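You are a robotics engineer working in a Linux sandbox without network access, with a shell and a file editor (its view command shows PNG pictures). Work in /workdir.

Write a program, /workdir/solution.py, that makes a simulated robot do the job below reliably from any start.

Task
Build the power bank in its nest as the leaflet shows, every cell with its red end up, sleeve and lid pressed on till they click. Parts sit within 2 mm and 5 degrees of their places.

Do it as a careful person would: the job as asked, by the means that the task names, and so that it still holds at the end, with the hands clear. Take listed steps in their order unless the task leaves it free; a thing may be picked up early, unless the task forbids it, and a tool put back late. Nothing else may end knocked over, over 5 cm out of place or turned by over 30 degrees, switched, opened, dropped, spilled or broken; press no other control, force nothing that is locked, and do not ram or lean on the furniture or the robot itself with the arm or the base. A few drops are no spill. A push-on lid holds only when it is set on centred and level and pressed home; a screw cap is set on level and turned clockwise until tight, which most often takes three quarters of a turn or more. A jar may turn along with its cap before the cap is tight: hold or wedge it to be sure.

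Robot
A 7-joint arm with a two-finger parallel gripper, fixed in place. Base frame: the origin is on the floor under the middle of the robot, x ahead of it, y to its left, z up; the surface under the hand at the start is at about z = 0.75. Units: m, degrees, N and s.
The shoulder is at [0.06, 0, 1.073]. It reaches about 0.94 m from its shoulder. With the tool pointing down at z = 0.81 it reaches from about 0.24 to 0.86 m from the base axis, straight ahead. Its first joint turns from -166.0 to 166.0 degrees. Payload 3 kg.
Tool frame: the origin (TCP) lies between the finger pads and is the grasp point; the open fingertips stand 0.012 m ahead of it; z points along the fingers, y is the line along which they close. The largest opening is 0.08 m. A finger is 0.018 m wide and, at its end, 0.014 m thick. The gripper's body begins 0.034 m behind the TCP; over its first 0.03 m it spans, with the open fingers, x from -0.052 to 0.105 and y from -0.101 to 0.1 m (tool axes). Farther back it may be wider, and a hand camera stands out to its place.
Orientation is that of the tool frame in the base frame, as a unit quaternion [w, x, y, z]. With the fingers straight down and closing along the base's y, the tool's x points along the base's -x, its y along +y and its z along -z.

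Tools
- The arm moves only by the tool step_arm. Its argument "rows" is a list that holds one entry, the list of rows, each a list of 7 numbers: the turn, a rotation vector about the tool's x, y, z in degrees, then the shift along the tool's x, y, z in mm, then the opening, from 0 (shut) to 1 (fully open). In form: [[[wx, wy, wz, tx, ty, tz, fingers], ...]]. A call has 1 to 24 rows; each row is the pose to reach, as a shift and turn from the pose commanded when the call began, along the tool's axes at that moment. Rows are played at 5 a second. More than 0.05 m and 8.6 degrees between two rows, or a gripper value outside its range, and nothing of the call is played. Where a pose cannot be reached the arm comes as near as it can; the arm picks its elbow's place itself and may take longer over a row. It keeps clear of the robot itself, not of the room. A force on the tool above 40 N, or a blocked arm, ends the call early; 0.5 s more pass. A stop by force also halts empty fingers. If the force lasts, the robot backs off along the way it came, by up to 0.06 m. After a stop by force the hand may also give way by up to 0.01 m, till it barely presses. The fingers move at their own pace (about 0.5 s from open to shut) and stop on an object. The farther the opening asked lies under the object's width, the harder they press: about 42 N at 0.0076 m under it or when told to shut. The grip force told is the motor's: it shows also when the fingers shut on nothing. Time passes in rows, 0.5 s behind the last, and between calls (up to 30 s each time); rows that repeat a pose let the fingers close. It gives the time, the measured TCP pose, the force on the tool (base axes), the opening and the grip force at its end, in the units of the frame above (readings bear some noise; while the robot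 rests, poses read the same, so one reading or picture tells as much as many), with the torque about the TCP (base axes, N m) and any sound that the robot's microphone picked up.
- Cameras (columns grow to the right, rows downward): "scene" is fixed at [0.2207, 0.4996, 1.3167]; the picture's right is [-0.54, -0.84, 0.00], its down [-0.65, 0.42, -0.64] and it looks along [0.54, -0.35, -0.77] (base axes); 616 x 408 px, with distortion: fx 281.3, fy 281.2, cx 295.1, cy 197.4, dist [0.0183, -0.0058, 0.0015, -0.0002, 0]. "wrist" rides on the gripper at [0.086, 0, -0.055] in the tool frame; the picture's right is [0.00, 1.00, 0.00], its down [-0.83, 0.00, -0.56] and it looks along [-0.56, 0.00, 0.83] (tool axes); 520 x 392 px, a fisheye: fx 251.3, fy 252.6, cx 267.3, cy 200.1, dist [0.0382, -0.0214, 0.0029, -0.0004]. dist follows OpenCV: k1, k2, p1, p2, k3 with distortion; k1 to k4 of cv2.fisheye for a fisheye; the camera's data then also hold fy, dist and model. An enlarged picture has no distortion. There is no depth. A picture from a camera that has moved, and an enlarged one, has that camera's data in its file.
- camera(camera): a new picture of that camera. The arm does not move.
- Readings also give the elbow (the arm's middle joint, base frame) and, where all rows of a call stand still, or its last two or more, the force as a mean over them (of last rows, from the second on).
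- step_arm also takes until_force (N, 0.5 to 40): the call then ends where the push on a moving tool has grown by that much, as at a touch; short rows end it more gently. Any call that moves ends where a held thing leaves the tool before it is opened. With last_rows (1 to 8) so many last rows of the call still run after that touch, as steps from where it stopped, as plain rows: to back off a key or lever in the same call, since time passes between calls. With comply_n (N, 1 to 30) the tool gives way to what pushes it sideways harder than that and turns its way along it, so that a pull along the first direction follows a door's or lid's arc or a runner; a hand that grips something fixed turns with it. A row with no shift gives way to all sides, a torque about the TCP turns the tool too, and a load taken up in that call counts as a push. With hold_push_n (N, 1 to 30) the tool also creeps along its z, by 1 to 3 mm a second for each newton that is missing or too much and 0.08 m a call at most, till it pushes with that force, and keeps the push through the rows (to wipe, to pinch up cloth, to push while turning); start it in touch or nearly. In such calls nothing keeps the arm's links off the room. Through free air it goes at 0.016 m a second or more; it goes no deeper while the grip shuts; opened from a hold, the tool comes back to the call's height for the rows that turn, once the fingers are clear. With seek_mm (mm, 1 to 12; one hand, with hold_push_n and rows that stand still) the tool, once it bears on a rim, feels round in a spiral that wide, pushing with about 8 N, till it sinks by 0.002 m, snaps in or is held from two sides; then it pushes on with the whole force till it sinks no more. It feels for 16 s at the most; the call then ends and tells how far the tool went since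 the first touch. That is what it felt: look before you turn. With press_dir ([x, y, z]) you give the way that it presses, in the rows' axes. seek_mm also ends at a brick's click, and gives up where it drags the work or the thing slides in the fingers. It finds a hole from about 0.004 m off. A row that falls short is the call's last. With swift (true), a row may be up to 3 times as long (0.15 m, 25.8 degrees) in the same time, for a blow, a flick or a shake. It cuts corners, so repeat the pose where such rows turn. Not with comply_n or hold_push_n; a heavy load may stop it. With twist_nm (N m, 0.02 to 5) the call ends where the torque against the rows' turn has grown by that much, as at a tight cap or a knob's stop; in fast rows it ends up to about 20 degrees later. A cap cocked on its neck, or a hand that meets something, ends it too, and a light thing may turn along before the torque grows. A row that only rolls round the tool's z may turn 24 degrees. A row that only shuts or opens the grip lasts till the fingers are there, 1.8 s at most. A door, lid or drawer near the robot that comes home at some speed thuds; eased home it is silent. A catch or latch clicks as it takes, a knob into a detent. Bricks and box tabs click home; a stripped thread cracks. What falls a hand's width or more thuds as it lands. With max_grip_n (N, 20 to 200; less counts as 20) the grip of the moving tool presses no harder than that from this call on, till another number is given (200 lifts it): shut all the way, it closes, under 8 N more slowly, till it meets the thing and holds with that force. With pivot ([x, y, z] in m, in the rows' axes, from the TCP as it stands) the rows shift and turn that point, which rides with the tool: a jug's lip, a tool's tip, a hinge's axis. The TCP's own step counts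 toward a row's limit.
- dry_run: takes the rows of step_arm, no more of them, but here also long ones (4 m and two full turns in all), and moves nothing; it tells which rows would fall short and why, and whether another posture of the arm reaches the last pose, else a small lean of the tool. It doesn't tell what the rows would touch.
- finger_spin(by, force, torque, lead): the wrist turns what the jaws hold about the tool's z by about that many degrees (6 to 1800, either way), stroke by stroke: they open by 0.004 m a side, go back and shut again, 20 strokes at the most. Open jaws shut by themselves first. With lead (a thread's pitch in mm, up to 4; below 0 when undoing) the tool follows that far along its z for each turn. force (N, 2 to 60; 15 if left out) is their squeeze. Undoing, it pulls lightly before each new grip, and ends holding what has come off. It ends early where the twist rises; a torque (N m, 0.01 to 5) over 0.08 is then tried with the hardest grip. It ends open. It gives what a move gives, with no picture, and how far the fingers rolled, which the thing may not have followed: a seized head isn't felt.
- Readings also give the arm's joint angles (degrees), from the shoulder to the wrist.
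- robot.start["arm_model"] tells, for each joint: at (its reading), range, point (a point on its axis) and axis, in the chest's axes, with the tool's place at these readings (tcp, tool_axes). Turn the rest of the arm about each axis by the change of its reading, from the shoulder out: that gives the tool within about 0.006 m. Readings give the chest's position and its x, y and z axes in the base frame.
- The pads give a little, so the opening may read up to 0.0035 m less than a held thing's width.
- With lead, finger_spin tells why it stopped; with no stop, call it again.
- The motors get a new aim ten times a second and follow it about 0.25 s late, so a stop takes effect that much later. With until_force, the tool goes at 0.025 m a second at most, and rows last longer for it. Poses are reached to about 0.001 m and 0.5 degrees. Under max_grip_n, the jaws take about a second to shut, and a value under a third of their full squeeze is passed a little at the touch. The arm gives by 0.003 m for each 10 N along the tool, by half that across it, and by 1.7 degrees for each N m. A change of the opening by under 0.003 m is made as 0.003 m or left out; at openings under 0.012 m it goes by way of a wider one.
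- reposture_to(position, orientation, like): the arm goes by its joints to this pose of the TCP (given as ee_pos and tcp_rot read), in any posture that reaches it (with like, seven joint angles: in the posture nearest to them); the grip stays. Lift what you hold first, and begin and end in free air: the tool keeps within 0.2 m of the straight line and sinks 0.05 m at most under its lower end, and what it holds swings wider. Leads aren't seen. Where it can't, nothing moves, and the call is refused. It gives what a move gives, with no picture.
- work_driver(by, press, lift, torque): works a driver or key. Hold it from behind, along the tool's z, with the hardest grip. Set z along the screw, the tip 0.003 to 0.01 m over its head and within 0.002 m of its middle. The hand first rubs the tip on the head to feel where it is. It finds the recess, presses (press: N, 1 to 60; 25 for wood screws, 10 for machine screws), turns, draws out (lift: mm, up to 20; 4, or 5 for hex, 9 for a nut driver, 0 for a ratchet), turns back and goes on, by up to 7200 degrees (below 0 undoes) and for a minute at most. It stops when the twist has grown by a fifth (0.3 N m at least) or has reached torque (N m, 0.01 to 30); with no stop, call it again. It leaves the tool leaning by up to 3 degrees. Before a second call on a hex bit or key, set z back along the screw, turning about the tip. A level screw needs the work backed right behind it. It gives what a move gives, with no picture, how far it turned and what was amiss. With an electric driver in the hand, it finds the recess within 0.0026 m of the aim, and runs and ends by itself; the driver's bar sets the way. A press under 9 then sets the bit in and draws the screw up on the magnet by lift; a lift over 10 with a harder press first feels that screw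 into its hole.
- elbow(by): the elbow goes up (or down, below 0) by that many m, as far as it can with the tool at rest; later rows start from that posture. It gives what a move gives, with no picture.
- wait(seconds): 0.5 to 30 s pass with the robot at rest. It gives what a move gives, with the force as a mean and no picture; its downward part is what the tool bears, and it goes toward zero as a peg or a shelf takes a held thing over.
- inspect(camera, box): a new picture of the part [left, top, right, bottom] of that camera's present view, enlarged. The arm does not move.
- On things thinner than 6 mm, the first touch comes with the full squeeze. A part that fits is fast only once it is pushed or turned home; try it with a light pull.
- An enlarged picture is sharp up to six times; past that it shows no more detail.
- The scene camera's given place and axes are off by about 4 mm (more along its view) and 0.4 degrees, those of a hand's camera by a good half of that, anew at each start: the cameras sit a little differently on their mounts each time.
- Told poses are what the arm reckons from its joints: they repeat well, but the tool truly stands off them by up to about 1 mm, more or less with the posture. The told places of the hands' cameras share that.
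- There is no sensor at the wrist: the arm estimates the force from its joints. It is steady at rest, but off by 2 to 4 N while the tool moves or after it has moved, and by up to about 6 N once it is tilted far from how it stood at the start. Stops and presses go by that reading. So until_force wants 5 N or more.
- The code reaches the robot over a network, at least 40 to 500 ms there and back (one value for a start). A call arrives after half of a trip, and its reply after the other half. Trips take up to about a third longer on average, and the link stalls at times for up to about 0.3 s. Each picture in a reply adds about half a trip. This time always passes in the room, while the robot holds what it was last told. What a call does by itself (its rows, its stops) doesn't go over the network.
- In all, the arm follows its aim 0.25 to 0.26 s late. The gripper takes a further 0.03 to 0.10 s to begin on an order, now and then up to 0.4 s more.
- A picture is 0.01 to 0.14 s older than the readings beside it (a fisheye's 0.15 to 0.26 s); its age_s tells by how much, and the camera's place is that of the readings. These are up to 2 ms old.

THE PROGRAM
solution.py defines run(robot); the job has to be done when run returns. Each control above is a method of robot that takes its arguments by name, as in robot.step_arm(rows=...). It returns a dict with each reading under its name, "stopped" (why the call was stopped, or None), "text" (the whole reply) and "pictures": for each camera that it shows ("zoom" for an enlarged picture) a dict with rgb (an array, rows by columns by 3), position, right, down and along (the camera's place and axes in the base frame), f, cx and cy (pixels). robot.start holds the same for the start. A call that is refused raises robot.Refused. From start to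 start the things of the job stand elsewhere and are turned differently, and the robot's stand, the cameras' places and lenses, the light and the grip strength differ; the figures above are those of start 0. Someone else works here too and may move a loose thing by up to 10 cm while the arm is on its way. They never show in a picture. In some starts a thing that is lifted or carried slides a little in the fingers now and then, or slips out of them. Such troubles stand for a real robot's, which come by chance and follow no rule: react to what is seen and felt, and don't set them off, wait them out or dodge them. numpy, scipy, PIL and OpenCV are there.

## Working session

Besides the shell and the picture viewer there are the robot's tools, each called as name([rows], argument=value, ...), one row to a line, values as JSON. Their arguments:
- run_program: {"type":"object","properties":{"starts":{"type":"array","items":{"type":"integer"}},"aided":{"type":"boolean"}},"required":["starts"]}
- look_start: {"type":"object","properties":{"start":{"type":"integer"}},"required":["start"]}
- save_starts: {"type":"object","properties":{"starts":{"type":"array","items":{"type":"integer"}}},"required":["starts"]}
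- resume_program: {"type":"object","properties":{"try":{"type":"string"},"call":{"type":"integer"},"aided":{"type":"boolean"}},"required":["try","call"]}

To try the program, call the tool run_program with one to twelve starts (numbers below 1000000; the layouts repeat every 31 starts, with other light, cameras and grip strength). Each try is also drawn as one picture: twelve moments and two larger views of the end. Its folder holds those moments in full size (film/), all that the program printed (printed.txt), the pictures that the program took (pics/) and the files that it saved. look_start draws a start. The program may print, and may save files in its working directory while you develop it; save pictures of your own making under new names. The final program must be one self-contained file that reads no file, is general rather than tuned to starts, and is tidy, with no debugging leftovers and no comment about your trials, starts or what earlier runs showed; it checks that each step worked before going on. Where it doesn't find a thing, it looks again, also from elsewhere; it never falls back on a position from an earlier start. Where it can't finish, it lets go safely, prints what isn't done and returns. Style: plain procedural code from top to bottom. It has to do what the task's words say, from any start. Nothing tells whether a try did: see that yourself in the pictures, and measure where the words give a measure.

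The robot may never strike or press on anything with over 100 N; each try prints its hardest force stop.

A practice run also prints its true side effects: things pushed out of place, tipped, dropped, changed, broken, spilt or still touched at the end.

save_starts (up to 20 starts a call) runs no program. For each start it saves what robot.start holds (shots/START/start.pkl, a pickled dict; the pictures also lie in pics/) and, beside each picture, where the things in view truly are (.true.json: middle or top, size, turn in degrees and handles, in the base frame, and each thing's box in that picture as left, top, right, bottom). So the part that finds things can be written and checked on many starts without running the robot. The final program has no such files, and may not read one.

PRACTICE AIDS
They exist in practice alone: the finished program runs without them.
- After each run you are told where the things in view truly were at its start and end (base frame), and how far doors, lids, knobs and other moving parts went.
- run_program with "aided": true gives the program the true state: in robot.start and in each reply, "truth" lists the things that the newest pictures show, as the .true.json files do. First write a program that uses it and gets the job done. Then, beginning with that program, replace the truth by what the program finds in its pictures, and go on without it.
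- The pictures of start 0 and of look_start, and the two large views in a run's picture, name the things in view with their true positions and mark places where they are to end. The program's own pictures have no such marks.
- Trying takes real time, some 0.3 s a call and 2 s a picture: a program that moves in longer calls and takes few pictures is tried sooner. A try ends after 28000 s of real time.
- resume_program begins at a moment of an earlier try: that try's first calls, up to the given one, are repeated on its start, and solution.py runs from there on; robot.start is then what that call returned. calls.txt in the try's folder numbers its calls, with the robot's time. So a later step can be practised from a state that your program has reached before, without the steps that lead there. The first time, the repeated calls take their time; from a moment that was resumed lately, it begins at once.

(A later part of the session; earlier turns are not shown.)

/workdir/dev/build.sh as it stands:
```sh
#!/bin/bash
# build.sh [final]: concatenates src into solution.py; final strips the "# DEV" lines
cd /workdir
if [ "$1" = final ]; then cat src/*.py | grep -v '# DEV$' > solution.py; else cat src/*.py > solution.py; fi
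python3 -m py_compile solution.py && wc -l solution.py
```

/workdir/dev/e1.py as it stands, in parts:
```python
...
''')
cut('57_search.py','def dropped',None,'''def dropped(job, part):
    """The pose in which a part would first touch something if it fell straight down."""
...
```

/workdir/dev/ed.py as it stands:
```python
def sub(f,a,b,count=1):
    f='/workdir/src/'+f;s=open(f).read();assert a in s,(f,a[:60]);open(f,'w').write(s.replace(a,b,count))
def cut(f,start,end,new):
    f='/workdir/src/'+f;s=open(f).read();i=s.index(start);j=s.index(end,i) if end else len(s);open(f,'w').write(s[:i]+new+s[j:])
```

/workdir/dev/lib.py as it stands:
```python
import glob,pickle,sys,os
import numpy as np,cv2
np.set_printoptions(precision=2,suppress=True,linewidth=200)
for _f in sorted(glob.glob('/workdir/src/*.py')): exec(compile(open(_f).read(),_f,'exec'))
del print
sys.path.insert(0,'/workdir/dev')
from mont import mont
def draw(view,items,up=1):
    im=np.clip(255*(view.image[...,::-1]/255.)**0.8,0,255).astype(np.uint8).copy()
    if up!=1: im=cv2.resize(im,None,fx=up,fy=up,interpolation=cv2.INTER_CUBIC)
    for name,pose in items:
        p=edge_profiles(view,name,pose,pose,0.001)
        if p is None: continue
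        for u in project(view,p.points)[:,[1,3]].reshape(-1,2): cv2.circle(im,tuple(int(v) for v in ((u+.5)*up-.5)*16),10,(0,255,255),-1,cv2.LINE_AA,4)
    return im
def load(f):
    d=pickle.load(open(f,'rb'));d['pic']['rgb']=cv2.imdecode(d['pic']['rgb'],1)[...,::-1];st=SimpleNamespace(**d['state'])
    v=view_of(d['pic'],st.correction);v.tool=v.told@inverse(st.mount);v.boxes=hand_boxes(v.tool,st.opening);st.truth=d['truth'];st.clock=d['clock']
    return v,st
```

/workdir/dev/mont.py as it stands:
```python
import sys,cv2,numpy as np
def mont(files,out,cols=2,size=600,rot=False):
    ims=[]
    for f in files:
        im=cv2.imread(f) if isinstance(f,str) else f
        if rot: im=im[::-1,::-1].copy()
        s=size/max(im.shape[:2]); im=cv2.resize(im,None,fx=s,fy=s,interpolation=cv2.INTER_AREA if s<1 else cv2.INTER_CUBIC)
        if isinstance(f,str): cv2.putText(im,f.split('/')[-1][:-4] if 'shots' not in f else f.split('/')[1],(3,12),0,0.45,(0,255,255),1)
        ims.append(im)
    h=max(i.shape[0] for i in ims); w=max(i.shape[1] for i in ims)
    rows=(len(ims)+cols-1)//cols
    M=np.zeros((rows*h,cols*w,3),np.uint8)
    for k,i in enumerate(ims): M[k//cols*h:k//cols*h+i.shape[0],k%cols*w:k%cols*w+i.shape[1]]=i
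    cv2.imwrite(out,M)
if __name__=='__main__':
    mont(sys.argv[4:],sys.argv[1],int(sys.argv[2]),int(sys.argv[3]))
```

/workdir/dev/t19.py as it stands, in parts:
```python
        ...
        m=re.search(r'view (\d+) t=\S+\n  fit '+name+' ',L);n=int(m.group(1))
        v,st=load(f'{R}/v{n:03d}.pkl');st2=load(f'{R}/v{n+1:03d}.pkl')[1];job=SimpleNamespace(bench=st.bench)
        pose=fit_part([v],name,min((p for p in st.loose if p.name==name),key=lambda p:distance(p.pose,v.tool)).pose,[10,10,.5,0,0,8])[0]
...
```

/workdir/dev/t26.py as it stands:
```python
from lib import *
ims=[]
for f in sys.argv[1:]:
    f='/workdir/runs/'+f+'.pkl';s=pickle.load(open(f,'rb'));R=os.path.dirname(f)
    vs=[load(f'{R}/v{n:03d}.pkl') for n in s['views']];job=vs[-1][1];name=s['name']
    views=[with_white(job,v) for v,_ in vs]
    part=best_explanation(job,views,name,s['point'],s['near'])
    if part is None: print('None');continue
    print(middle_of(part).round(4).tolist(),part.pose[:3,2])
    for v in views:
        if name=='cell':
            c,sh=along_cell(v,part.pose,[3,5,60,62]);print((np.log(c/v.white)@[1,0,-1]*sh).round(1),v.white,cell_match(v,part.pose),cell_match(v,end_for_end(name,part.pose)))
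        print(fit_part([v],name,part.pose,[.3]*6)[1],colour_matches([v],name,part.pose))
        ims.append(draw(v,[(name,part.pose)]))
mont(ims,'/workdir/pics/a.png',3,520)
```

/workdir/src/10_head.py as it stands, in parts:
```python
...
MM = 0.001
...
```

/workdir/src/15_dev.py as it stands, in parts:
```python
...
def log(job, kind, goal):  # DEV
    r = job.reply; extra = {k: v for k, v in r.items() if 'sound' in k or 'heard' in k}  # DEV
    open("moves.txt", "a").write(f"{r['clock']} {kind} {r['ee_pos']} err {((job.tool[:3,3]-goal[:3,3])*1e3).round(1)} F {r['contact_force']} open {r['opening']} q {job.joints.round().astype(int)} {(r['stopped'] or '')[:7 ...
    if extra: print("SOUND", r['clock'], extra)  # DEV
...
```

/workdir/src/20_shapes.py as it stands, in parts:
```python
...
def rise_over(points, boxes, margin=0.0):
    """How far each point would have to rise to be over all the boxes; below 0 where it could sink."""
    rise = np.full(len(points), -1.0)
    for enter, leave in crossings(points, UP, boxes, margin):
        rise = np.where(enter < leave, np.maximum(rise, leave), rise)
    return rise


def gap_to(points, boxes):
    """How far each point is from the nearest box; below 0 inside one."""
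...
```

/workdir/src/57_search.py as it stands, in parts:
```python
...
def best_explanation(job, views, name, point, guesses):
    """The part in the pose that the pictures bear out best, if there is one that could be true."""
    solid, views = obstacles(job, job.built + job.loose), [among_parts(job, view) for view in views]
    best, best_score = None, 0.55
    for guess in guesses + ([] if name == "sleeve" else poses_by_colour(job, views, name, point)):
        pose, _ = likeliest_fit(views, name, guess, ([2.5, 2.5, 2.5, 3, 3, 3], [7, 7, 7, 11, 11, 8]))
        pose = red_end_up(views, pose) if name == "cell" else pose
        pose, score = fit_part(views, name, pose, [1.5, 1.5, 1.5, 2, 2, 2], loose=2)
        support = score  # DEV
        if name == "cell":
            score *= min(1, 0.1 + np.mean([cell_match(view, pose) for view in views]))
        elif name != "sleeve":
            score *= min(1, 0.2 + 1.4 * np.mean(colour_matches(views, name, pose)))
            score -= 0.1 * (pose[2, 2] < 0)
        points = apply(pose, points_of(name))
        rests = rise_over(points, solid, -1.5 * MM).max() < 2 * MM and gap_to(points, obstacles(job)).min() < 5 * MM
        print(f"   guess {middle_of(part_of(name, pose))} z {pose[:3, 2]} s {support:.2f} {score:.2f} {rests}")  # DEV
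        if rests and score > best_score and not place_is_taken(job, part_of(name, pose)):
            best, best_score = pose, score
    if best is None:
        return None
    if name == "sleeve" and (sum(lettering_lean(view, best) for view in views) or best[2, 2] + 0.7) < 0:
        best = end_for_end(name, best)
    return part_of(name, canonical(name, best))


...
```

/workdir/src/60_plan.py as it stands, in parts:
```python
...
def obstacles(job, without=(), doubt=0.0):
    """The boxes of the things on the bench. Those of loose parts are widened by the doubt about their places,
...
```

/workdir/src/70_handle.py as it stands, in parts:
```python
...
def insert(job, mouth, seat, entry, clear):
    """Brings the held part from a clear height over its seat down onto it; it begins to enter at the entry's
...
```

View /workdir/pics/a.png

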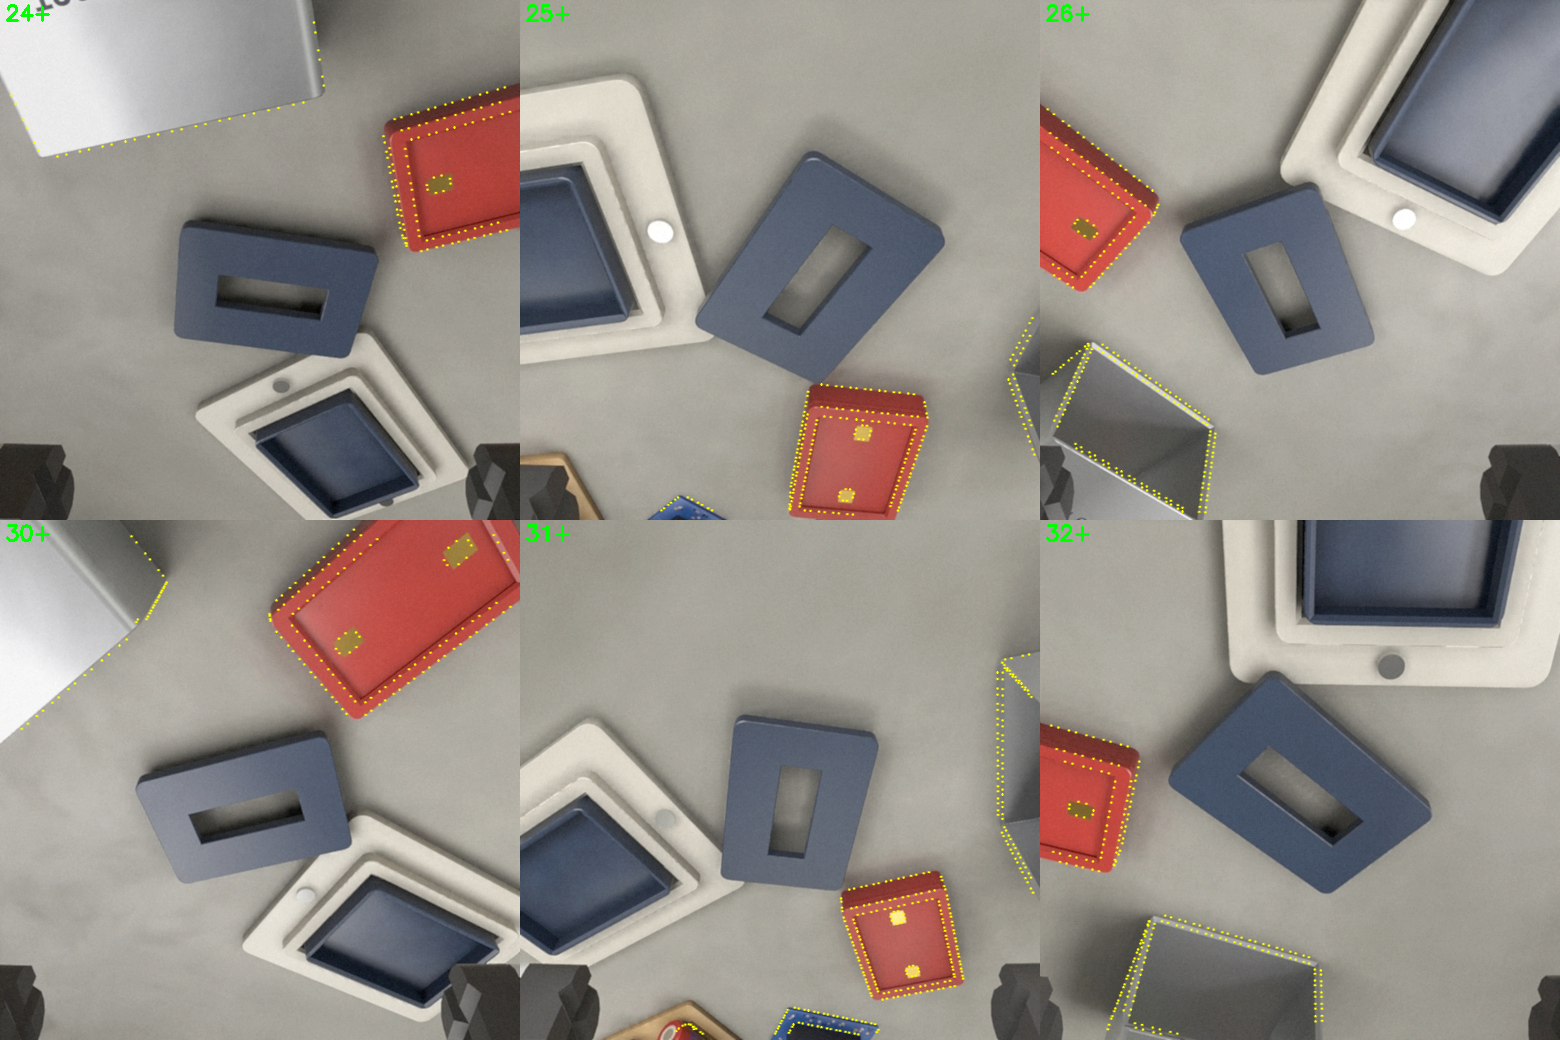

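```bash
cd /workdir; python - <<'E'
import sys; sys.path.insert(0,'dev')
from ed import *
sub('57_search.py','''        rests = rise_over(points, solid, -1.5 * MM).max() < 2 * MM and gap_to(points, obstacles(job)).min() < 5 * MM
''','''        sunk = np.mean(rise_over(points, solid, -1.5 * MM) > 2 * MM)
        rests = sunk < 0.05 and gap_to(points, obstacles(job)).min() < 5 * MM
''')
E
grep -v "^  view\|^   match\|^  fit\|guess\|^leads\|^errors\|^press\|^lettering" runs/014_start148/log.txt | cut -c1-160; grep -c carry runs/014_start148/moves.txt; awk '{print $2}' runs/014_start148/moves.txt | sort | uniq -c
```

```text
bench 0.53 [0.712 0.183] 0
survey [('cell', np.float64(0.94)), ('cell', np.float64(0.93)), ('lid', np.float64(0.91)), ('cell', np.float64(0.9)), ('cell', np.float64(0.89)), ('plate', np.f
calib [1.472 0.763 0.226] [-0.102 -0.066 -0.023] [0.715 0.185 0.75 ] 0.3695083761300963
calib [1.476 0.791 0.174] [-0.105 -0.067 -0.022] [0.715 0.185 0.75 ] 0.21546473408528538
calib [1.479 0.793 0.175] [-0.105 -0.068 -0.022] [0.715 0.185 0.75 ] 0.2192089335947823
found sleeve [0.563 0.038 0.777] [ 0.592 -0.806  0.003]
===== plate 88.5
early cap 7.1
TROUBLE (stress) cap [107. 129.  22.] z [ 0.1 -0.1  1. ] 123.8
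Trouble: the cap slipped out of the fingers (emulated).
===== trouble 127.2
found cap [0.831 0.331 0.755] [-0.002 -0.     1.   ]
===== plate 159.1
move plate True 0.4 0.0 47 [0.    0.    0.021]
TROUBLE (stress) plate [-9. 58. 35.] z [ 0. -0.  1.] 186.1
Trouble: the plate slipped out of the fingers (emulated).
===== trouble 189.1
found plate [0.704 0.267 0.755] [0.    0.108 0.994]
===== plate 228.8
move plate True 0.4 0.0 47 [0.    0.    0.021]
lower plate release 11.2 left -0.3 touched False [1.1, 0.4, 1.8] [-0.199 -0.049]
===== spacer 279.1
move spacer True 0.4 0.0 47 [0.    0.    0.011]
TROUBLE (stress) spacer [ 78. -68.  26.] z [-0. -0.  1.] 300.2
Trouble: the spacer slipped out of the fingers (emulated).
===== trouble 303.4
found spacer [0.807 0.105 0.76 ] [-0.001  0.001  1.   ]
===== spacer 342.9
move spacer True 0.4 0.0 47 [0.    0.    0.011]
lower spacer release 0.0 left 0.3 touched False [0.1, 1.3, 3.6] [ 0.054 -0.255]
===== cell 389.9
move cell False 2.8 0.0 65 [-0.124  0.04   0.013]
TROUBLE (stress) cell [-172.   40.   43.] z [ 1. -0. -0.] 414.2
Trouble: the cell slipped out of the fingers (emulated).
===== trouble 417.4
found cell [0.574 0.24  0.763] [1.    0.002 0.001]
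===== cell 455.1
move cell False 3.1 0.0 65 [-0.124  0.04   0.013]
TROUBLE (stress) cell [-146.   79.   44.] z [-0.1 -1.   0. ] 484.1
Trouble: the cell slipped out of the fingers (emulated).
===== trouble 487.3
found cell [0.566 0.214 0.765] [ 0.13  -0.971 -0.203]
===== cell 525.6
move cell False 6.2 3.5 18 [-0.128  0.04   0.013]
move cell True 1.0 0 18 [ 0.011 -0.022  0.025]
Trouble: the cell slipped out of the fingers.
===== trouble 599.3
found cell [0.566 0.109 0.76 ] [-0.832  0.555 -0.017]
===== cell 636.9
move cell False 6.2 3.1 65 [-0.124  0.04   0.013]
Trouble: the cell slipped out of the fingers.
===== trouble 660.8
found cell [0.561 0.185 0.759] [-0.98   0.198  0.011]
===== cell 702.3
move cell False 2.5 0.0 65 [-0.124  0.04   0.013]
move cell True 0.9 0 18 [ 0.011 -0.022  0.025]
TROUBLE (stress) cell [-79. -16.  65.] z [-0.8  0.6 -0.1] 762.2
Trouble: the cell slipped out of the fingers (emulated).
===== trouble 765.2
found cell [0.593 0.095 0.758] [-0.992  0.123  0.016]
===== cell 805.7
move cell False 1.6 0.0 65 [-0.123  0.074  0.013]
move cell True 0.5 0 18 [ 0.011 -0.022  0.025]
TROUBLE (stress) cell [ 11. -21.  24.] z [ 0. -0.  1.] 893.5
Trouble: the cell slipped out of the fingers (emulated).
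===== trouble 896.4
found cell [0.726 0.164 0.793] [ 0.    -0.005  1.   ]
===== cell 938.0
===== cell 941.5
move cell False 2.6 0.0 65 [-0.124  0.108  0.013]
move cell True 0.4 0 18 [-0.011 -0.022  0.025]
lower cell release 11.8 left 0.6 touched False [2.7, 0.0, -0.8] [ 0.715 -0.12 ]
===== cell 1046.7
move cell False 1.5 0.0 65 [-0.124  0.142  0.013]
move cell True 0.4 0 18 [0.011 0.    0.025]
lower cell release 12.5 left -0.3 touched False [1.7, -0.1, -2.9] [ 0.02  -0.167]
===== cell 1135.0
move cell False 1.5 0.0 65 [-0.124  0.176  0.013]
move cell True 0.4 0 18 [-0.011  0.     0.025]
lower cell release 11.8 left -0.7 touched False [0.3, -1.4, -3.0] [0.233 0.459]
===== cell 1224.0
move cell False 3.8 0.0 65 [-0.124  0.142  0.013]
move cell True 0.4 0 18 [0.011 0.022 0.025]
Trouble: the cell slipped out of the fingers.
===== trouble 1295.1
found cell [0.614 0.248 0.762] [-0.818  0.561  0.126]
===== cell 1336.0
move cell True 0.4 0 18 [0.011 0.022 0.025]
lower cell release 13.2 left 0.5 touched False [0.6, -2.2, -0.8] [0.009 0.212]
===== cell 1393.1
move sleeve False 2.2 0 75 [ 0.04 -0.16  0.  ]
move cell True 1.1 0 18 [-0.011  0.022  0.025]
lower cell release 11.2 left 0.4 touched False [2.0, -2.7, 0.1] [ 0.323 -0.176]
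TROUBLE (nudge) cell
===== cap 1516.8
move cap True 3.5 2.2 47 [0.    0.    0.068]
lower cap release 0.0 left 0.4 touched False [-1.1, -1.4, 3.3] [-0.158  0.232]
===== board 1564.7
move board True 0.6 0.0 14 [ 0.    -0.001  0.078]
lower board release 0.0 left 0.2 touched False [0.1, -0.2, 2.2] [-0.259  0.142]
===== sleeve 1615.0
move sleeve True 0.3 0.0 53 [0.    0.    0.019]
TROUBLE (stress) sleeve [  33. -131.   17.] z [ 0. -0.  1.] 1636.1
Trouble: the sleeve slipped out of the fingers (emulated).
===== trouble 1639.3
found sleeve [0.754 0.046 0.786] [0.002 0.    1.   ]
===== sleeve 1682.1
move sleeve True 0.3 0.0 53 [0.    0.    0.019]
Trouble: the sleeve slipped out of the fingers.
===== trouble 1710.0
found sleeve [0.721 0.013 0.777] [-0.395 -0.919  0.001]
===== sleeve 1752.6
move sleeve False 0.7 0 75 [-0.   -0.18  0.  ]
move sleeve True 0.3 0.0 53 [0.    0.    0.019]
lower sleeve release 0.0 left 0.6 touched False [-0.6, 0.1, 3.1] [-0.202  0.288]
SOUND 1873.6 {'heard': 'snap'}
===== lid 1876.6
move lid True 0.8 0.0 53 [0.    0.    0.086]
lower lid release 0.8 left 3.1 touched True [0.2, -2.6, 1.6] [0.228 0.064]
lower lid release 0.8 left 0.7 touched False [1.7, -0.1, 0.9] [-0.377  0.177]
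SOUND 1959.2 {'heard': 'snap'}
Done: the power bank is built.
57
     57 carry
    482 move
    145 swing
```

```bash
cd /workdir; for r in 014_start148 014_start129; do grep -B1 -A1 "carry" runs/$r/moves.txt | grep -A1 carry | grep -B1 swing | cut -c1-220 | head -30; grep "carry" runs/$r/moves.txt | grep -i "reach\|short\|left\|force" | cut -c1-260; done
```

```text
557.1 carry [0.5434, 0.2129, 0.7852] err [ 0.   0.1 -0.3] F [1.4, 1.4, -0.1] open 0.017 q [ -5  31  25 130 -22  24 -55]  
558.5 swing [0.5436, 0.2126, 0.7854] err [ 0.2 -0.2 -0.1] F [1.7, -0.4, -2.0] open 0.017 q [ 11  28  11 130  -4  23 -68]  
563.1 carry [0.5299, 0.2249, 0.8003] err [-0.2 -0.2 -0.2] F [1.0, 1.9, 0.5] open 0.017 q [  -3   27   25  131  -28   26 -135]  
564.4 swing [0.5299, 0.2248, 0.7999] err [-0.2 -0.3 -0.6] F [0.3, 0.1, -0.1] open 0.017 q [   7   26   17  132  -18   24 -141]  
--
871.9 carry [0.6619, 0.1923, 0.8411] err [-0.1  0.4  0.1] F [0.1, 0.1, -0.6] open 0.017 q [ 12  45  13  84 -24  76 -87]  
873.1 swing [0.6623, 0.1918, 0.8408] err [ 0.3 -0.1 -0.2] F [2.2, 1.4, -0.5] open 0.017 q [ 21  44   1  85 -16  74 -92]  
876.7 carry [0.7299, 0.1591, 0.8647] err [-0.2  0.5  0.3] F [2.7, -1.0, -1.0] open 0.017 q [  -8   60   20   61   19   88 -129]  
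878.2 swing [0.7306, 0.1585, 0.8644] err [ 0.5 -0.1 -0. ] F [0.3, -1.4, -1.5] open 0.017 q [   3   59    1   60   34   92 -135]  
--
1016.9 carry [0.6459, 0.2035, 0.8173] err [ 0.3 -0.3  0.1] F [0.9, 1.0, -0.8] open 0.017 q [ 14  45  12  89 -24  72 -88]  
1018.3 swing [0.6458, 0.2038, 0.8174] err [ 0.2 -0.   0.2] F [1.9, -0.8, -0.9] open 0.017 q [ 22  44   1  89 -16  70 -92]  
1022.7 carry [0.7076, 0.1583, 0.9086] err [-0.1  0.4 -0.6] F [1.8, -0.9, -1.6] open 0.017 q [ -10   50   20   72   21   87 -130]  
1024.2 swing [0.7079, 0.1581, 0.9096] err [0.2 0.2 0.4] F [1.3, -1.3, -2.0] open 0.017 q [   2   49    2   70   33   91 -135]  
--
1110.8 carry [0.6617, 0.2296, 0.878] err [-0.2  0.3 -0.5] F [3.0, 1.3, -1.0] open 0.017 q [ 14  43  14  82 -21  79 -88]  
1112.1 swing [0.662, 0.2299, 0.8785] err [0.1 0.6 0. ] F [1.9, -0.8, -1.1] open 0.017 q [ 23  42   1  83 -13  77 -92]  
1115.5 carry [0.7301, 0.1809, 0.9094] err [0.2 0.3 0.2] F [2.3, 0.5, -0.2] open 0.017 q [  -6   56   18   61   22   90 -127]  
1116.9 swing [0.7299, 0.1813, 0.9092] err [ 0.   0.7 -0. ] F [0.4, -0.4, -1.3] open 0.017 q [   3   56    3   60   33   94 -131]  
--
1201.4 carry [0.7088, 0.1805, 0.9094] err [ 0.4 -0.2 -0.2] F [0.8, -1.1, -2.7] open 0.0167 q [ -15   54   31   71   14   84 -124]  
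1203.2 swing [0.7083, 0.1812, 0.9099] err [-0.1  0.5  0.3] F [2.6, -2.0, -1.5] open 0.0167 q [   4   49    2   70   34   90 -133]  
--
1363.6 carry [0.6564, 0.2358, 0.8826] err [-0.1  0.2  0.6] F [2.0, -0.2, -0.1] open 0.017 q [ 18  39  10  88 -24  73 -82]  
1364.9 swing [0.6563, 0.2357, 0.8818] err [-0.2  0.1 -0.2] F [1.2, -0.9, 0.4] open 0.017 q [ 26  38   0  89 -18  71 -86]  
1368.7 carry [0.7305, 0.2021, 0.9119] err [-0.  -0.5  0.6] F [3.1, -1.7, -2.0] open 0.017 q [  -4   58   20   59   21   90 -125]  
1370.1 swing [0.7307, 0.2029, 0.9118] err [0.2 0.3 0.5] F [2.0, 0.1, -0.7] open 0.017 q [   5   56    3   58   34   94 -130]  
--
1424.1 carry [0.6985, 0.0113, 0.8462] err [0.4 0.2 0.3] F [0.0, -2.1, -1.4] open 0.0751 q [-25  44  19  93  29  66 -70]  
1425.6 swing [0.6982, 0.0113, 0.8458] err [ 0.1  0.2 -0.1] F [0.3, -0.9, -1.2] open 0.0751 q [-10  43   2  92  41  71 -77]  
599.3 carry [0.5884, 0.2036, 0.8165] err [0.8 0.1 0.3] F [0.0, 1.6, 0.7] open 0.0 q [ 32  31   0 121 -76  53 -49] stopped in row 15: the held thing left the tool; the commanded pose is 
660.8 carry [0.5596, 0.2093, 0.7924] err [  0.5 -15.7  -8.2] F [1.5, 2.4, -0.6] open 0.0071 q [ 23  32   4 116 -31  50 -34] stopped in row 18: the held thing left the tool; the commanded pose is 
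1295.1 carry [0.6091, 0.2763, 0.7918] err [-54.3  33.7 -92.1] F [0.3, 0.9, 0.7] open 0.0 q [ 31  42   5 103 -55  58 -60] stopped in row 4: the held thing left the tool; the commanded pose is  
1710.0 carry [0.7455, 0.0769, 0.8769] err [ 10.  -35.4 -52.7] F [0.1, -1.5, -1.0] open 0.0 q [   7   37   -1   94    1   48 -147] stopped in row 10: the held thing left the tool; the commanded pose is 
107.5 carry [0.76, 0.2365, 0.8069] err [-0.2  0.4  0.3] F [-0.4, 0.8, -0.2] open 0.0686 q [  31   52  -12   83  -11   41 -100]  
108.7 swing [0.7606, 0.236, 0.8067] err [ 0.4 -0.1  0.1] F [-0.6, -0.3, 0.2] open 0.0686 q [ 20  51   1  82 -25  43 -92]  
112.3 carry [0.6493, 0.1485, 0.7947] err [-0.1  0.  -0.4] F [-0.2, -0.5, -0.1] open 0.0686 q [ 31  45 -12  94 -19  64 -40]  
113.4 swing [0.6498, 0.1489, 0.7951] err [ 0.4  0.4 -0. ] F [-0.3, -0.3, -0.7] open 0.0686 q [ 21  45   0  94 -28  67 -35]  
--
188.7 carry [0.7487, 0.1428, 0.7987] err [0.1 0.5 0.4] F [-1.2, 1.0, 1.1] open 0.0522 q [ 24  46 -11  98 -52  30 -75]  
189.8 swing [0.7484, 0.1426, 0.7987] err [-0.2  0.3  0.4] F [-2.1, 0.2, -0.6] open 0.0522 q [ 14  45   0  97 -62  35 -70]  
--
499.0 carry [0.764, 0.2355, 0.8038] err [-0.8  0.3 -0.4] F [-1.5, -0.1, 0.7] open 0.0462 q [ 31  56 -17  75  18  52 -80]  
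500.3 swing [0.7644, 0.2353, 0.8039] err [-0.4  0.1 -0.3] F [-0.4, -0.7, -0.6] open 0.0462 q [ 18  54   1  75  -1  51 -71]  
--
725.6 carry [0.695, 0.259, 0.8216] err [ 0.5 -0.6 -0.1] F [-0.3, -0.1, -0.1] open 0.017 q [ 10  50  18  81 -25  64 -77]  
726.9 swing [0.6948, 0.26, 0.8225] err [0.3 0.4 0.8] F [0.8, -1.0, -0.9] open 0.017 q [ 24  48   1  82 -11  61 -84]  
--
846.3 carry [0.6568, 0.2762, 0.8004] err [0.6 0.1 0.5] F [-0.9, 0.5, 0.1] open 0.0643 q [ 16  41  10 102 -10  38  -4]  
847.4 swing [0.6563, 0.2758, 0.8005] err [ 0.1 -0.3  0.6] F [0.0, -0.6, -0.4] open 0.0643 q [ 24  40   0 102   0  38 -12]  
850.7 carry [0.6089, 0.2755, 0.7993] err [0.2 0.2 0.6] F [-1.4, -0.2, -0.6] open 0.0643 q [ 15  36  12 112 -12  33 -56]  
851.9 swing [0.6089, 0.2753, 0.7987] err [ 0.2 -0.  -0. ] F [-0.5, 0.4, 0.2] open 0.0643 q [ 27  35   0 112   1  33 -64]  
--
886.6 carry [0.6957, 0.2598, 0.823] err [0.1 0.4 0.5] F [-0.3, -0.8, -0.2] open 0.017 q [  9  50  20  81 -25  64 -76]  
887.9 swing [0.6956, 0.26, 0.8226] err [0.  0.6 0.1] F [0.2, -0.9, -0.5] open 0.017 q [ 24  48   0  81  -9  62 -85]  
891.5 carry [0.7565, 0.2518, 0.8647] err [0.8 0.1 0.4] F [-1.7, -0.3, -1.2] open 0.017 q [  -4   58   23   69   27   67 -113]  
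892.9 swing [0.7565, 0.2517, 0.8649] err [ 0.8 -0.   0.6] F [-1.8, -0.2, -1.1] open 0.017 q [   9   56    2   68   45   73 -120]  
--
1114.8 carry [0.6506, 0.2614, 0.7874] err [ 0.6 -0.3  0.3] F [-0.8, 0.2, 0.2] open 0.0643 q [ -3  43  26 110 -28  25 -15]  
1116.4 swing [0.6501, 0.2619, 0.7874] err [0.1 0.2 0.3] F [-1.2, 0.0, 0.9] open 0.0643 q [ 16  39   8 111   2  22 -35]  
1120.0 carry [0.609, 0.2727, 0.8] err [ 0.1  0.2 -0.3] F [-0.8, -0.5, 0.0] open 0.0643 q [  0  37  25 117  -1  23 -70]  
1121.5 swing [0.6094, 0.2728, 0.8004] err [0.5 0.3 0.1] F [-1.7, 0.1, 0.4] open 0.0643 q [ 24  34   2 116  28  27 -90]  
--
1414.1 carry [0.7094, 0.2603, 0.8564] err [0.3 0.2 1. ] F [-1.3, 0.7, -0.3] open 0.017 q [  9  49  20  78 -27  68 -73]  
```

```bash
cd /workdir; dev/build.sh; grep -n "^STRESS" solution.py; cd dev; python t26.py 014_start129/s026 2>&1 | tail -12
```

```text
2138 solution.py
103:STRESS = 0  # DEV
   guess [0.739 0.137 0.758] z [-0.    -0.011  1.   ] s 0.91 0.91 True
   guess [0.727 0.123 0.758] z [ 0.004 -0.009  1.   ] s 0.45 0.35 True
   guess [0.739 0.137 0.757] z [-0.032 -0.02  -0.999] s 0.58 0.48 True
   guess [0.739 0.137 0.758] z [-0.    -0.011  1.   ] s 0.91 0.91 True
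   guess [0.739 0.137 0.758] z [-0.    -0.011  1.   ] s 0.91 0.91 True
   guess [0.739 0.137 0.757] z [-0.032 -0.019 -0.999] s 0.58 0.48 True
   guess [0.739 0.137 0.757] z [-0.032 -0.02  -0.999] s 0.58 0.48 True
   guess [0.739 0.137 0.758] z [-0.    -0.011  1.   ] s 0.92 0.92 True
[0.7394, 0.1368, 0.758] [-0.    -0.011  1.   ]
0.8985507246376812 [np.float32(1.0)]
0.9339948733905693 [np.float32(1.0)]
0.8701298701298701 [np.float32(1.0)]
```

run_program(starts=[200,201,202,203,204,205,206,207,208,209,210,211])

```text
start 200: the program ran to its end; ended at 1202 s after 728 calls; force stops 0; side effects: none; picture: runs/015_start200/film.png
truly, at the start (base frame, m): contact plate middle [0.69, 0.4, 0.762], turned -90.0 degrees; cell spacer middle [0.692, 0.533, 0.76], turned -8.0 degrees; battery cell middle [0.575, 0.445, 0.763], turned -90.0 degrees; battery cell middle [0.575, 0.411, 0.763], turned -90.0 degrees; battery cell middle [0.575, 0.377, 0.763], turned -90.0 degrees; battery cell middle [0.575, 0.343, 0.763], turned -90.0 degrees; battery cell middle [0.575, 0.309, 0.763], turned -90.0 degrees; battery cell middle [0.572, 0.275, 0.763], turned -90.0 degrees; contact cap middle [0.8, 0.249, 0.756], turned 118.0 degrees; socket board middle [0.813, 0.148, 0.758], turned -91.0 degrees; metal sleeve middle [0.778, 0.037, 0.776], turned -98.0 degrees; power bank lid middle [0.579, 0.083, 0.755], turned 61.0 degrees; power bank foot middle [0.715, 0.235, 0.762], turned -90.0 degrees
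truly, at the end (base frame, m): socket board middle [0.715, 0.236, 0.836], turned -90.0 degrees; metal sleeve middle [0.715, 0.235, 0.804], turned -90.0 degrees; power bank lid middle [0.715, 0.235, 0.84], turned 90.0 degrees; power bank foot middle [0.715, 0.235, 0.762], turned -90.0 degrees; leaflet middle [0.971, 0.266, 0.883], turned -86.0 degrees
Trouble: the fingers met something on the way to the board.
Trouble: the fingers met something on the way to the board.
Trouble: the fingers met something on the way to the board.
Trouble: the fingers met something on the way to the board.
Done: the power bank is built.

start 201: the program ran to its end; ended at 1125 s after 612 calls; force stops 0; side effects: none; picture: runs/015_start201/film.png
truly, at the start (base frame, m): contact plate middle [0.69, 0.4, 0.762], turned -90.0 degrees; cell spacer middle [0.78, 0.386, 0.76], turned -179.0 degrees; battery cell middle [0.575, 0.446, 0.763], turned -90.0 degrees; battery cell middle [0.575, 0.411, 0.763], turned -90.0 degrees; battery cell middle [0.575, 0.377, 0.763], turned -90.0 degrees; battery cell middle [0.575, 0.344, 0.763], turned -90.0 degrees; battery cell middle [0.575, 0.309, 0.763], turned -90.0 degrees; battery cell middle [0.575, 0.276, 0.763], turned -90.0 degrees; contact cap middle [0.566, 0.196, 0.756], turned 53.0 degrees; socket board middle [0.528, 0.005, 0.758], turned 16.0 degrees; metal sleeve middle [0.576, 0.097, 0.776], turned 86.0 degrees; power bank lid middle [0.743, 0.043, 0.755], turned 70.0 degrees; power bank foot middle [0.715, 0.235, 0.762], turned -90.0 degrees
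truly, at the end (base frame, m): socket board middle [0.715, 0.236, 0.836], turned -90.0 degrees; metal sleeve middle [0.715, 0.236, 0.804], turned -90.0 degrees; power bank lid middle [0.715, 0.236, 0.84], turned 90.0 degrees; power bank foot middle [0.715, 0.236, 0.762], turned -90.0 degrees; leaflet middle [0.968, 0.247, 0.883], turned -86.0 degrees
Trouble: the lid is not where it was.
Done: the power bank is built.

start 202: the program ran to its end; ended at 1125 s after 614 calls; force stops 0; side effects: none; picture: runs/015_start202/film.png
truly, at the start (base frame, m): contact plate middle [0.687, 0.401, 0.762], turned -89.0 degrees; cell spacer middle [0.775, 0.112, 0.76], turned 86.0 degrees; battery cell middle [0.575, 0.445, 0.763], turned -90.0 degrees; battery cell middle [0.575, 0.411, 0.763], turned -90.0 degrees; battery cell middle [0.575, 0.377, 0.763], turned -90.0 degrees; battery cell middle [0.575, 0.343, 0.763], turned -90.0 degrees; battery cell middle [0.575, 0.309, 0.763], turned -90.0 degrees; battery cell middle [0.575, 0.275, 0.763], turned -90.0 degrees; contact cap middle [0.747, 0.018, 0.756], turned -43.0 degrees; socket board middle [0.523, 0.034, 0.758], turned 28.0 degrees; metal sleeve middle [0.608, 0.149, 0.776], turned -81.0 degrees; power bank lid middle [0.626, 0.037, 0.755], turned 169.0 degrees
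truly, at the end (base frame, m): socket board middle [0.715, 0.235, 0.836], turned 90.0 degrees; metal sleeve middle [0.715, 0.235, 0.804], turned -90.0 degrees; power bank lid middle [0.715, 0.235, 0.84], turned 90.0 degrees; power bank foot middle [0.715, 0.235, 0.762], turned -90.0 degrees; leaflet middle [0.991, 0.204, 0.883], turned -91.0 degrees
TROUBLE (nudge) cell
Trouble: the cap is not where it was.
Done: the power bank is built.

start 203: the program ran to its end; ended at 1084 s after 652 calls; force stops 0; side effects: none; picture: runs/015_start203/film.png
truly, at the start (base frame, m): contact plate middle [0.59, 0.45, 0.762], turned -90.0 degrees; cell spacer middle [0.453, 0.164, 0.76], turned -167.0 degrees; battery cell middle [0.475, 0.495, 0.763], turned -90.0 degrees; battery cell middle [0.475, 0.461, 0.763], turned -90.0 degrees; battery cell middle [0.475, 0.427, 0.763], turned -90.0 degrees; battery cell middle [0.475, 0.393, 0.763], turned -90.0 degrees; battery cell middle [0.475, 0.359, 0.763], turned -90.0 degrees; battery cell middle [0.475, 0.325, 0.763], turned -90.0 degrees; contact cap middle [0.719, 0.085, 0.756], turned 32.0 degrees; socket board middle [0.704, 0.389, 0.758], turned 70.0 degrees; metal sleeve middle [0.608, 0.147, 0.776], turned -83.0 degrees; power bank lid middle [0.486, 0.065, 0.755], turned -60.0 degrees; power bank foot middle [0.615, 0.285, 0.762], turned -90.0 degrees; leaflet middle [0.883, 0.284, 0.883], turned -88.0 degrees; charger box middle [0.522, -0.143, 0.786], turned -83.0 degrees; charger box middle [0.46, -0.143, 0.786], turned -87.0 degrees
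truly, at the end (base frame, m): socket board middle [0.616, 0.285, 0.836], turned 90.0 degrees; metal sleeve middle [0.615, 0.285, 0.804], turned -90.0 degrees; power bank lid middle [0.615, 0.285, 0.84], turned 90.0 degrees; power bank foot middle [0.615, 0.285, 0.762], turned -90.0 degrees; leaflet middle [0.883, 0.284, 0.883], turned -88.0 degrees
Trouble: the sleeve is not where it was.
Done: the power bank is built.

start 204: the program ran to its end; ended at 1170 s after 672 calls; force stops 0; side effects: none; picture: runs/015_start204/film.png
truly, at the start (base frame, m): contact plate middle [0.69, 0.4, 0.762], turned -90.0 degrees; cell spacer middle [0.743, 0.487, 0.76], turned 23.0 degrees; battery cell middle [0.575, 0.446, 0.763], turned -90.0 degrees; battery cell middle [0.575, 0.411, 0.763], turned -90.0 degrees; battery cell middle [0.575, 0.377, 0.763], turned -90.0 degrees; battery cell middle [0.575, 0.344, 0.763], turned -90.0 degrees; battery cell middle [0.575, 0.309, 0.763], turned -90.0 degrees; battery cell middle [0.575, 0.276, 0.763], turned -90.0 degrees; contact cap middle [0.665, 0.322, 0.756], turned 179.0 degrees; socket board middle [0.697, -0.012, 0.758], turned 1.0 degrees; metal sleeve middle [0.543, 0.185, 0.776], turned -116.0 degrees; power bank lid middle [0.695, 0.07, 0.755], turned -87.0 degrees; charger box middle [0.56, -0.193, 0.786], turned -87.0 degrees; charger box middle [0.622, -0.193, 0.786], turned -83.0 degrees; charger box middle [0.684, -0.193, 0.786], turned -86.0 degrees; counter display middle [0.69, -0.28, 0.762], turned -90.0 degrees
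truly, at the end (base frame, m): socket board middle [0.716, 0.236, 0.836], turned -90.0 degrees; metal sleeve middle [0.715, 0.236, 0.804], turned -90.0 degrees; power bank lid middle [0.715, 0.236, 0.84], turned -90.0 degrees; power bank foot middle [0.715, 0.236, 0.762], turned -90.0 degrees; leaflet middle [1.037, 0.26, 0.883], turned -91.0 degrees
Trouble: the cell slipped out of the fingers.
Done: the power bank is built.

start 205: the program ran to its end; ended at 970 s after 624 calls; force stops 0; side effects: none; picture: runs/015_start205/film.png
truly, at the start (base frame, m): contact plate middle [0.69, 0.4, 0.762], turned -90.0 degrees; cell spacer middle [0.808, 0.336, 0.76], turned -151.0 degrees; battery cell middle [0.575, 0.446, 0.763], turned -90.0 degrees; battery cell middle [0.575, 0.411, 0.763], turned -90.0 degrees; battery cell middle [0.575, 0.377, 0.763], turned -90.0 degrees; battery cell middle [0.575, 0.344, 0.763], turned -90.0 degrees; battery cell middle [0.575, 0.309, 0.763], turned -90.0 degrees; battery cell middle [0.575, 0.276, 0.763], turned -90.0 degrees; contact cap middle [0.813, 0.051, 0.756], turned 170.0 degrees; socket board middle [0.84, 0.149, 0.758], turned 122.0 degrees; metal sleeve middle [0.524, 0.083, 0.776], turned 139.0 degrees; power bank lid middle [0.686, 0.091, 0.755], turned -94.0 degrees
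truly, at the end (base frame, m): socket board middle [0.715, 0.235, 0.836], turned 90.0 degrees; metal sleeve middle [0.715, 0.235, 0.804], turned -90.0 degrees; power bank lid middle [0.715, 0.235, 0.84], turned -90.0 degrees; power bank foot middle [0.715, 0.235, 0.762], turned -90.0 degrees; leaflet middle [1.005, 0.253, 0.883], turned -97.0 degrees
Done: the power bank is built.

start 206: the program ran to its end; ended at 1432 s after 784 calls; force stops 0; side effects: none; picture: runs/015_start206/film.png
truly, at the start (base frame, m): contact plate middle [0.64, 0.45, 0.762], turned -90.0 degrees; cell spacer middle [0.765, 0.442, 0.76], turned 44.0 degrees; battery cell middle [0.525, 0.495, 0.763], turned -90.0 degrees; battery cell middle [0.525, 0.461, 0.763], turned -90.0 degrees; battery cell middle [0.525, 0.427, 0.763], turned -90.0 degrees; battery cell middle [0.525, 0.393, 0.763], turned -90.0 degrees; battery cell middle [0.525, 0.359, 0.763], turned -90.0 degrees; battery cell middle [0.525, 0.325, 0.763], turned -90.0 degrees; contact cap middle [0.733, 0.07, 0.756], turned 18.0 degrees; socket board middle [0.497, 0.178, 0.758], turned -147.0 degrees; metal sleeve middle [0.706, 0.162, 0.776], turned -92.0 degrees; power bank lid middle [0.583, 0.166, 0.755], turned -81.0 degrees; charger box middle [0.51, -0.143, 0.786], turned -87.0 degrees; charger box middle [0.572, -0.143, 0.786], turned -83.0 degrees; charger box middle [0.634, -0.143, 0.786], turned -86.0 degrees; power bank foot middle [0.665, 0.285, 0.762], turned -90.0 degrees
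truly, at the end (base frame, m): socket board middle [0.666, 0.285, 0.836], turned -90.0 degrees; metal sleeve middle [0.665, 0.285, 0.804], turned -90.0 degrees; power bank lid middle [0.665, 0.285, 0.84], turned -90.0 degrees; power bank foot middle [0.665, 0.285, 0.762], turned -90.0 degrees; leaflet middle [0.929, 0.322, 0.883], turned -89.0 degrees
Trouble: the plate slipped out of the fingers.
Trouble: the plate slipped out of the fingers.
Trouble: the cell slipped out of the fingers.
Trouble: the cell is not where it was.
Trouble: the cell slipped out of the fingers.
Trouble: the sleeve slipped out of the fingers.
Done: the power bank is built.

start 207: the program ran to its end; ended at 1088 s after 658 calls; force stops 0; side effects: none; picture: runs/015_start207/film.png
truly, at the start (base frame, m): contact plate middle [0.59, 0.35, 0.762], turned -90.0 degrees; cell spacer middle [0.562, 0.525, 0.76], turned 129.0 degrees; battery cell middle [0.475, 0.396, 0.763], turned -90.0 degrees; battery cell middle [0.475, 0.361, 0.763], turned -90.0 degrees; battery cell middle [0.475, 0.327, 0.763], turned -90.0 degrees; battery cell middle [0.475, 0.294, 0.763], turned -90.0 degrees; battery cell middle [0.475, 0.259, 0.763], turned -90.0 degrees; battery cell middle [0.475, 0.226, 0.763], turned -90.0 degrees; contact cap middle [0.727, 0.283, 0.756], turned -102.0 degrees; socket board middle [0.761, -0.084, 0.758], turned 19.0 degrees; metal sleeve middle [0.637, 0.037, 0.776], turned 135.0 degrees; power bank lid middle [0.436, 0.084, 0.755], turned 76.0 degrees
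truly, at the end (base frame, m): socket board middle [0.616, 0.186, 0.836], turned 90.0 degrees; metal sleeve middle [0.615, 0.185, 0.804], turned -90.0 degrees; power bank lid middle [0.615, 0.185, 0.84], turned 90.0 degrees; power bank foot middle [0.615, 0.185, 0.762], turned -90.0 degrees; leaflet middle [0.91, 0.183, 0.883], turned -91.0 degrees
Done: the power bank is built.

start 208: the program ran to its end; ended at 1163 s after 656 calls; force stops 0; side effects: none; picture: runs/015_start208/film.png
truly, at the start (base frame, m): contact plate middle [0.64, 0.55, 0.762], turned -90.0 degrees; cell spacer middle [0.759, 0.499, 0.76], turned 133.0 degrees; battery cell middle [0.525, 0.595, 0.763], turned -90.0 degrees; battery cell middle [0.525, 0.561, 0.763], turned -90.0 degrees; battery cell middle [0.525, 0.527, 0.763], turned -90.0 degrees; battery cell middle [0.525, 0.493, 0.763], turned -90.0 degrees; battery cell middle [0.525, 0.459, 0.763], turned -90.0 degrees; battery cell middle [0.525, 0.425, 0.763], turned -90.0 degrees; contact cap middle [0.73, 0.246, 0.756], turned -148.0 degrees; socket board middle [0.558, 0.325, 0.758], turned 92.0 degrees; metal sleeve middle [0.492, 0.239, 0.776], turned 87.0 degrees; power bank lid middle [0.618, 0.229, 0.755], turned 177.0 degrees; charger box middle [0.51, -0.043, 0.786], turned -87.0 degrees; charger box middle [0.572, -0.043, 0.786], turned -83.0 degrees; charger box middle [0.634, -0.043, 0.786], turned -86.0 degrees; charger box middle [0.696, -0.043, 0.786], turned -93.0 degrees
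truly, at the end (base frame, m): socket board middle [0.666, 0.386, 0.836], turned 90.0 degrees; metal sleeve middle [0.665, 0.385, 0.804], turned 90.0 degrees; power bank lid middle [0.665, 0.385, 0.84], turned 90.0 degrees; power bank foot middle [0.665, 0.385, 0.762], turned -90.0 degrees; leaflet middle [0.974, 0.38, 0.883], turned -98.0 degrees
TROUBLE (nudge) cell
Trouble: the cell is not where it was.
Done: the power bank is built.

start 209: the program ran to its end; ended at 1107 s after 654 calls; force stops 0; side effects: none; picture: runs/015_start209/film.png
truly, at the start (base frame, m): contact plate middle [0.64, 0.5, 0.762], turned -90.0 degrees; cell spacer middle [0.751, 0.475, 0.76], turned 121.0 degrees; battery cell middle [0.525, 0.546, 0.763], turned -90.0 degrees; battery cell middle [0.525, 0.511, 0.763], turned -90.0 degrees; battery cell middle [0.525, 0.477, 0.763], turned -90.0 degrees; battery cell middle [0.525, 0.444, 0.763], turned -90.0 degrees; battery cell middle [0.525, 0.409, 0.763], turned -90.0 degrees; battery cell middle [0.525, 0.376, 0.763], turned -90.0 degrees; contact cap middle [0.694, 0.159, 0.756], turned -80.0 degrees; socket board middle [0.78, 0.311, 0.758], turned -104.0 degrees; metal sleeve middle [0.54, 0.275, 0.776], turned -45.0 degrees; power bank lid middle [0.535, 0.157, 0.755], turned -46.0 degrees
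truly, at the end (base frame, m): socket board middle [0.665, 0.336, 0.836], turned -90.0 degrees; metal sleeve middle [0.665, 0.336, 0.804], turned -90.0 degrees; power bank lid middle [0.665, 0.336, 0.84], turned -90.0 degrees; power bank foot middle [0.665, 0.336, 0.762], turned -90.0 degrees; leaflet middle [0.977, 0.305, 0.883], turned -94.0 degrees
Trouble: the fingers met something on the way to the cell.
Done: the power bank is built.

start 210: the program ran to its end; ended at 1501 s after 858 calls; force stops 0; side effects: none; picture: runs/015_start210/film.png
truly, at the start (base frame, m): contact plate middle [0.69, 0.35, 0.762], turned -90.0 degrees; cell spacer middle [0.807, 0.105, 0.76], turned 93.0 degrees; battery cell middle [0.575, 0.396, 0.763], turned -90.0 degrees; battery cell middle [0.575, 0.361, 0.763], turned -90.0 degrees; battery cell middle [0.575, 0.327, 0.763], turned -90.0 degrees; battery cell middle [0.575, 0.294, 0.763], turned -90.0 degrees; battery cell middle [0.575, 0.259, 0.763], turned -90.0 degrees; battery cell middle [0.575, 0.226, 0.763], turned -90.0 degrees; contact cap middle [0.839, 0.346, 0.756], turned 31.0 degrees; socket board middle [0.672, -0.058, 0.758], turned -169.0 degrees; metal sleeve middle [0.563, 0.038, 0.776], turned 37.0 degrees; power bank lid middle [0.572, -0.081, 0.755], turned 170.0 degrees; charger box middle [0.56, -0.243, 0.786], turned -87.0 degrees; charger box middle [0.622, -0.243, 0.786], turned -83.0 degrees; charger box middle [0.684, -0.243, 0.786], turned -86.0 degrees; counter display middle [0.69, -0.33, 0.762], turned -90.0 degrees
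truly, at the end (base frame, m): socket board middle [0.716, 0.186, 0.836], turned -90.0 degrees; metal sleeve middle [0.715, 0.186, 0.804], turned -90.0 degrees; power bank lid middle [0.715, 0.186, 0.84], turned -90.0 degrees; power bank foot middle [0.715, 0.186, 0.762], turned -90.0 degrees; leaflet middle [1.021, 0.174, 0.883], turned -98.0 degrees
Trouble: the cap slipped out of the fingers.
Trouble: the cell slipped out of the fingers.
Trouble: the cell is not where it was.
Trouble: the cell slipped out of the fingers.
Trouble: the cell slipped out of the fingers.
Done: the power bank is built.

start 211: the program ran to its end; ended at 1373 s after 732 calls; force stops 0; side effects: none; picture: runs/015_start211/film.png
truly, at the start (base frame, m): contact plate middle [0.665, 0.24, 0.762], turned -45.0 degrees; cell spacer middle [0.899, 0.091, 0.76], turned 119.0 degrees; battery cell middle [0.551, 0.191, 0.763], turned -45.0 degrees; battery cell middle [0.576, 0.167, 0.763], turned -45.0 degrees; battery cell middle [0.6, 0.143, 0.763], turned -45.0 degrees; battery cell middle [0.623, 0.119, 0.763], turned -45.0 degrees; battery cell middle [0.648, 0.095, 0.763], turned -45.0 degrees; battery cell middle [0.672, 0.071, 0.763], turned -45.0 degrees; contact cap middle [0.88, -0.05, 0.756], turned -90.0 degrees; socket board middle [0.73, 0.282, 0.758], turned 148.0 degrees; metal sleeve middle [0.761, 0.014, 0.776], turned 131.0 degrees; power bank lid middle [0.798, -0.112, 0.755], turned 89.0 degrees
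truly, at the end (base frame, m): socket board middle [0.799, 0.142, 0.836], turned 135.0 degrees; metal sleeve middle [0.799, 0.142, 0.804], turned -45.0 degrees; power bank lid middle [0.799, 0.142, 0.84], turned 135.0 degrees; power bank foot middle [0.799, 0.142, 0.762], turned -45.0 degrees; leaflet middle [0.986, 0.302, 0.883], turned -56.0 degrees
Trouble: the cell slipped out of the fingers.
TROUBLE (nudge) cell
Trouble: the cell slipped out of the fingers.
Done: the power bank is built.
```

```bash
cd /workdir; cp -r src dev/src_ctx6_run015
for s in 200 201 202 203 204 205 206 207 208 209 210 211; do echo $s $(grep SOUND runs/015_start$s/log.txt | tr -d '\n' | cut -c1-300); done
cat > dev/cellsup.py <<'E'
# cellsup.py RUN -> pics/a.png: for each start the last picture before the cap step
from lib import *
ims=[]
for R in sorted(glob.glob(f'/workdir/runs/{sys.argv[1]}_*')):
    L=open(R+'/log.txt').read().split('\n');n=None
    for l in L:
        if l.startswith('  view'): n=int(l.split()[1])
        if l.startswith('===== cap'): break
    v,st=load(f'{R}/v{n:03d}.pkl');im=draw(v,[]);cv2.putText(im,R[-3:],(5,25),0,.9,(0,255,0),2);ims.append(im)
mont(ims,'/workdir/pics/a.png',4,390)
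E
cd dev; python cellsup.py 015
```

```text
200 SOUND 1141.3 {'heard': 'snap'}SOUND 1197.4 {'heard': 'snap'}
201 SOUND 1007.9 {'heard': 'snap'}SOUND 1120.0 {'heard': 'snap'}
202 SOUND 1050.9 {'heard': 'snap'}SOUND 1120.2 {'heard': 'snap'}
203 SOUND 1016.8 {'heard': 'snap'}SOUND 1079.7 {'heard': 'snap'}
204 SOUND 1113.1 {'heard': 'snap'}SOUND 1165.6 {'heard': 'snap'}
205 SOUND 910.2 {'heard': 'snap'}SOUND 965.7 {'heard': 'snap'}
206 SOUND 1367.2 {'heard': 'snap'}SOUND 1427.4 {'heard': 'snap'}
207 SOUND 1029.0 {'heard': 'snap'}SOUND 1083.3 {'heard': 'snap'}
208 SOUND 1092.1 {'heard': 'snap'}SOUND 1157.8 {'heard': 'snap'}
209 SOUND 1045.9 {'heard': 'snap'}SOUND 1102.9 {'heard': 'snap'}
210 SOUND 1434.0 {'heard': 'snap'}SOUND 1496.1 {'heard': 'snap'}
211 SOUND 1302.5 {'heard': 'snap'}SOUND 1368.5 {'heard': 'snap'}
```

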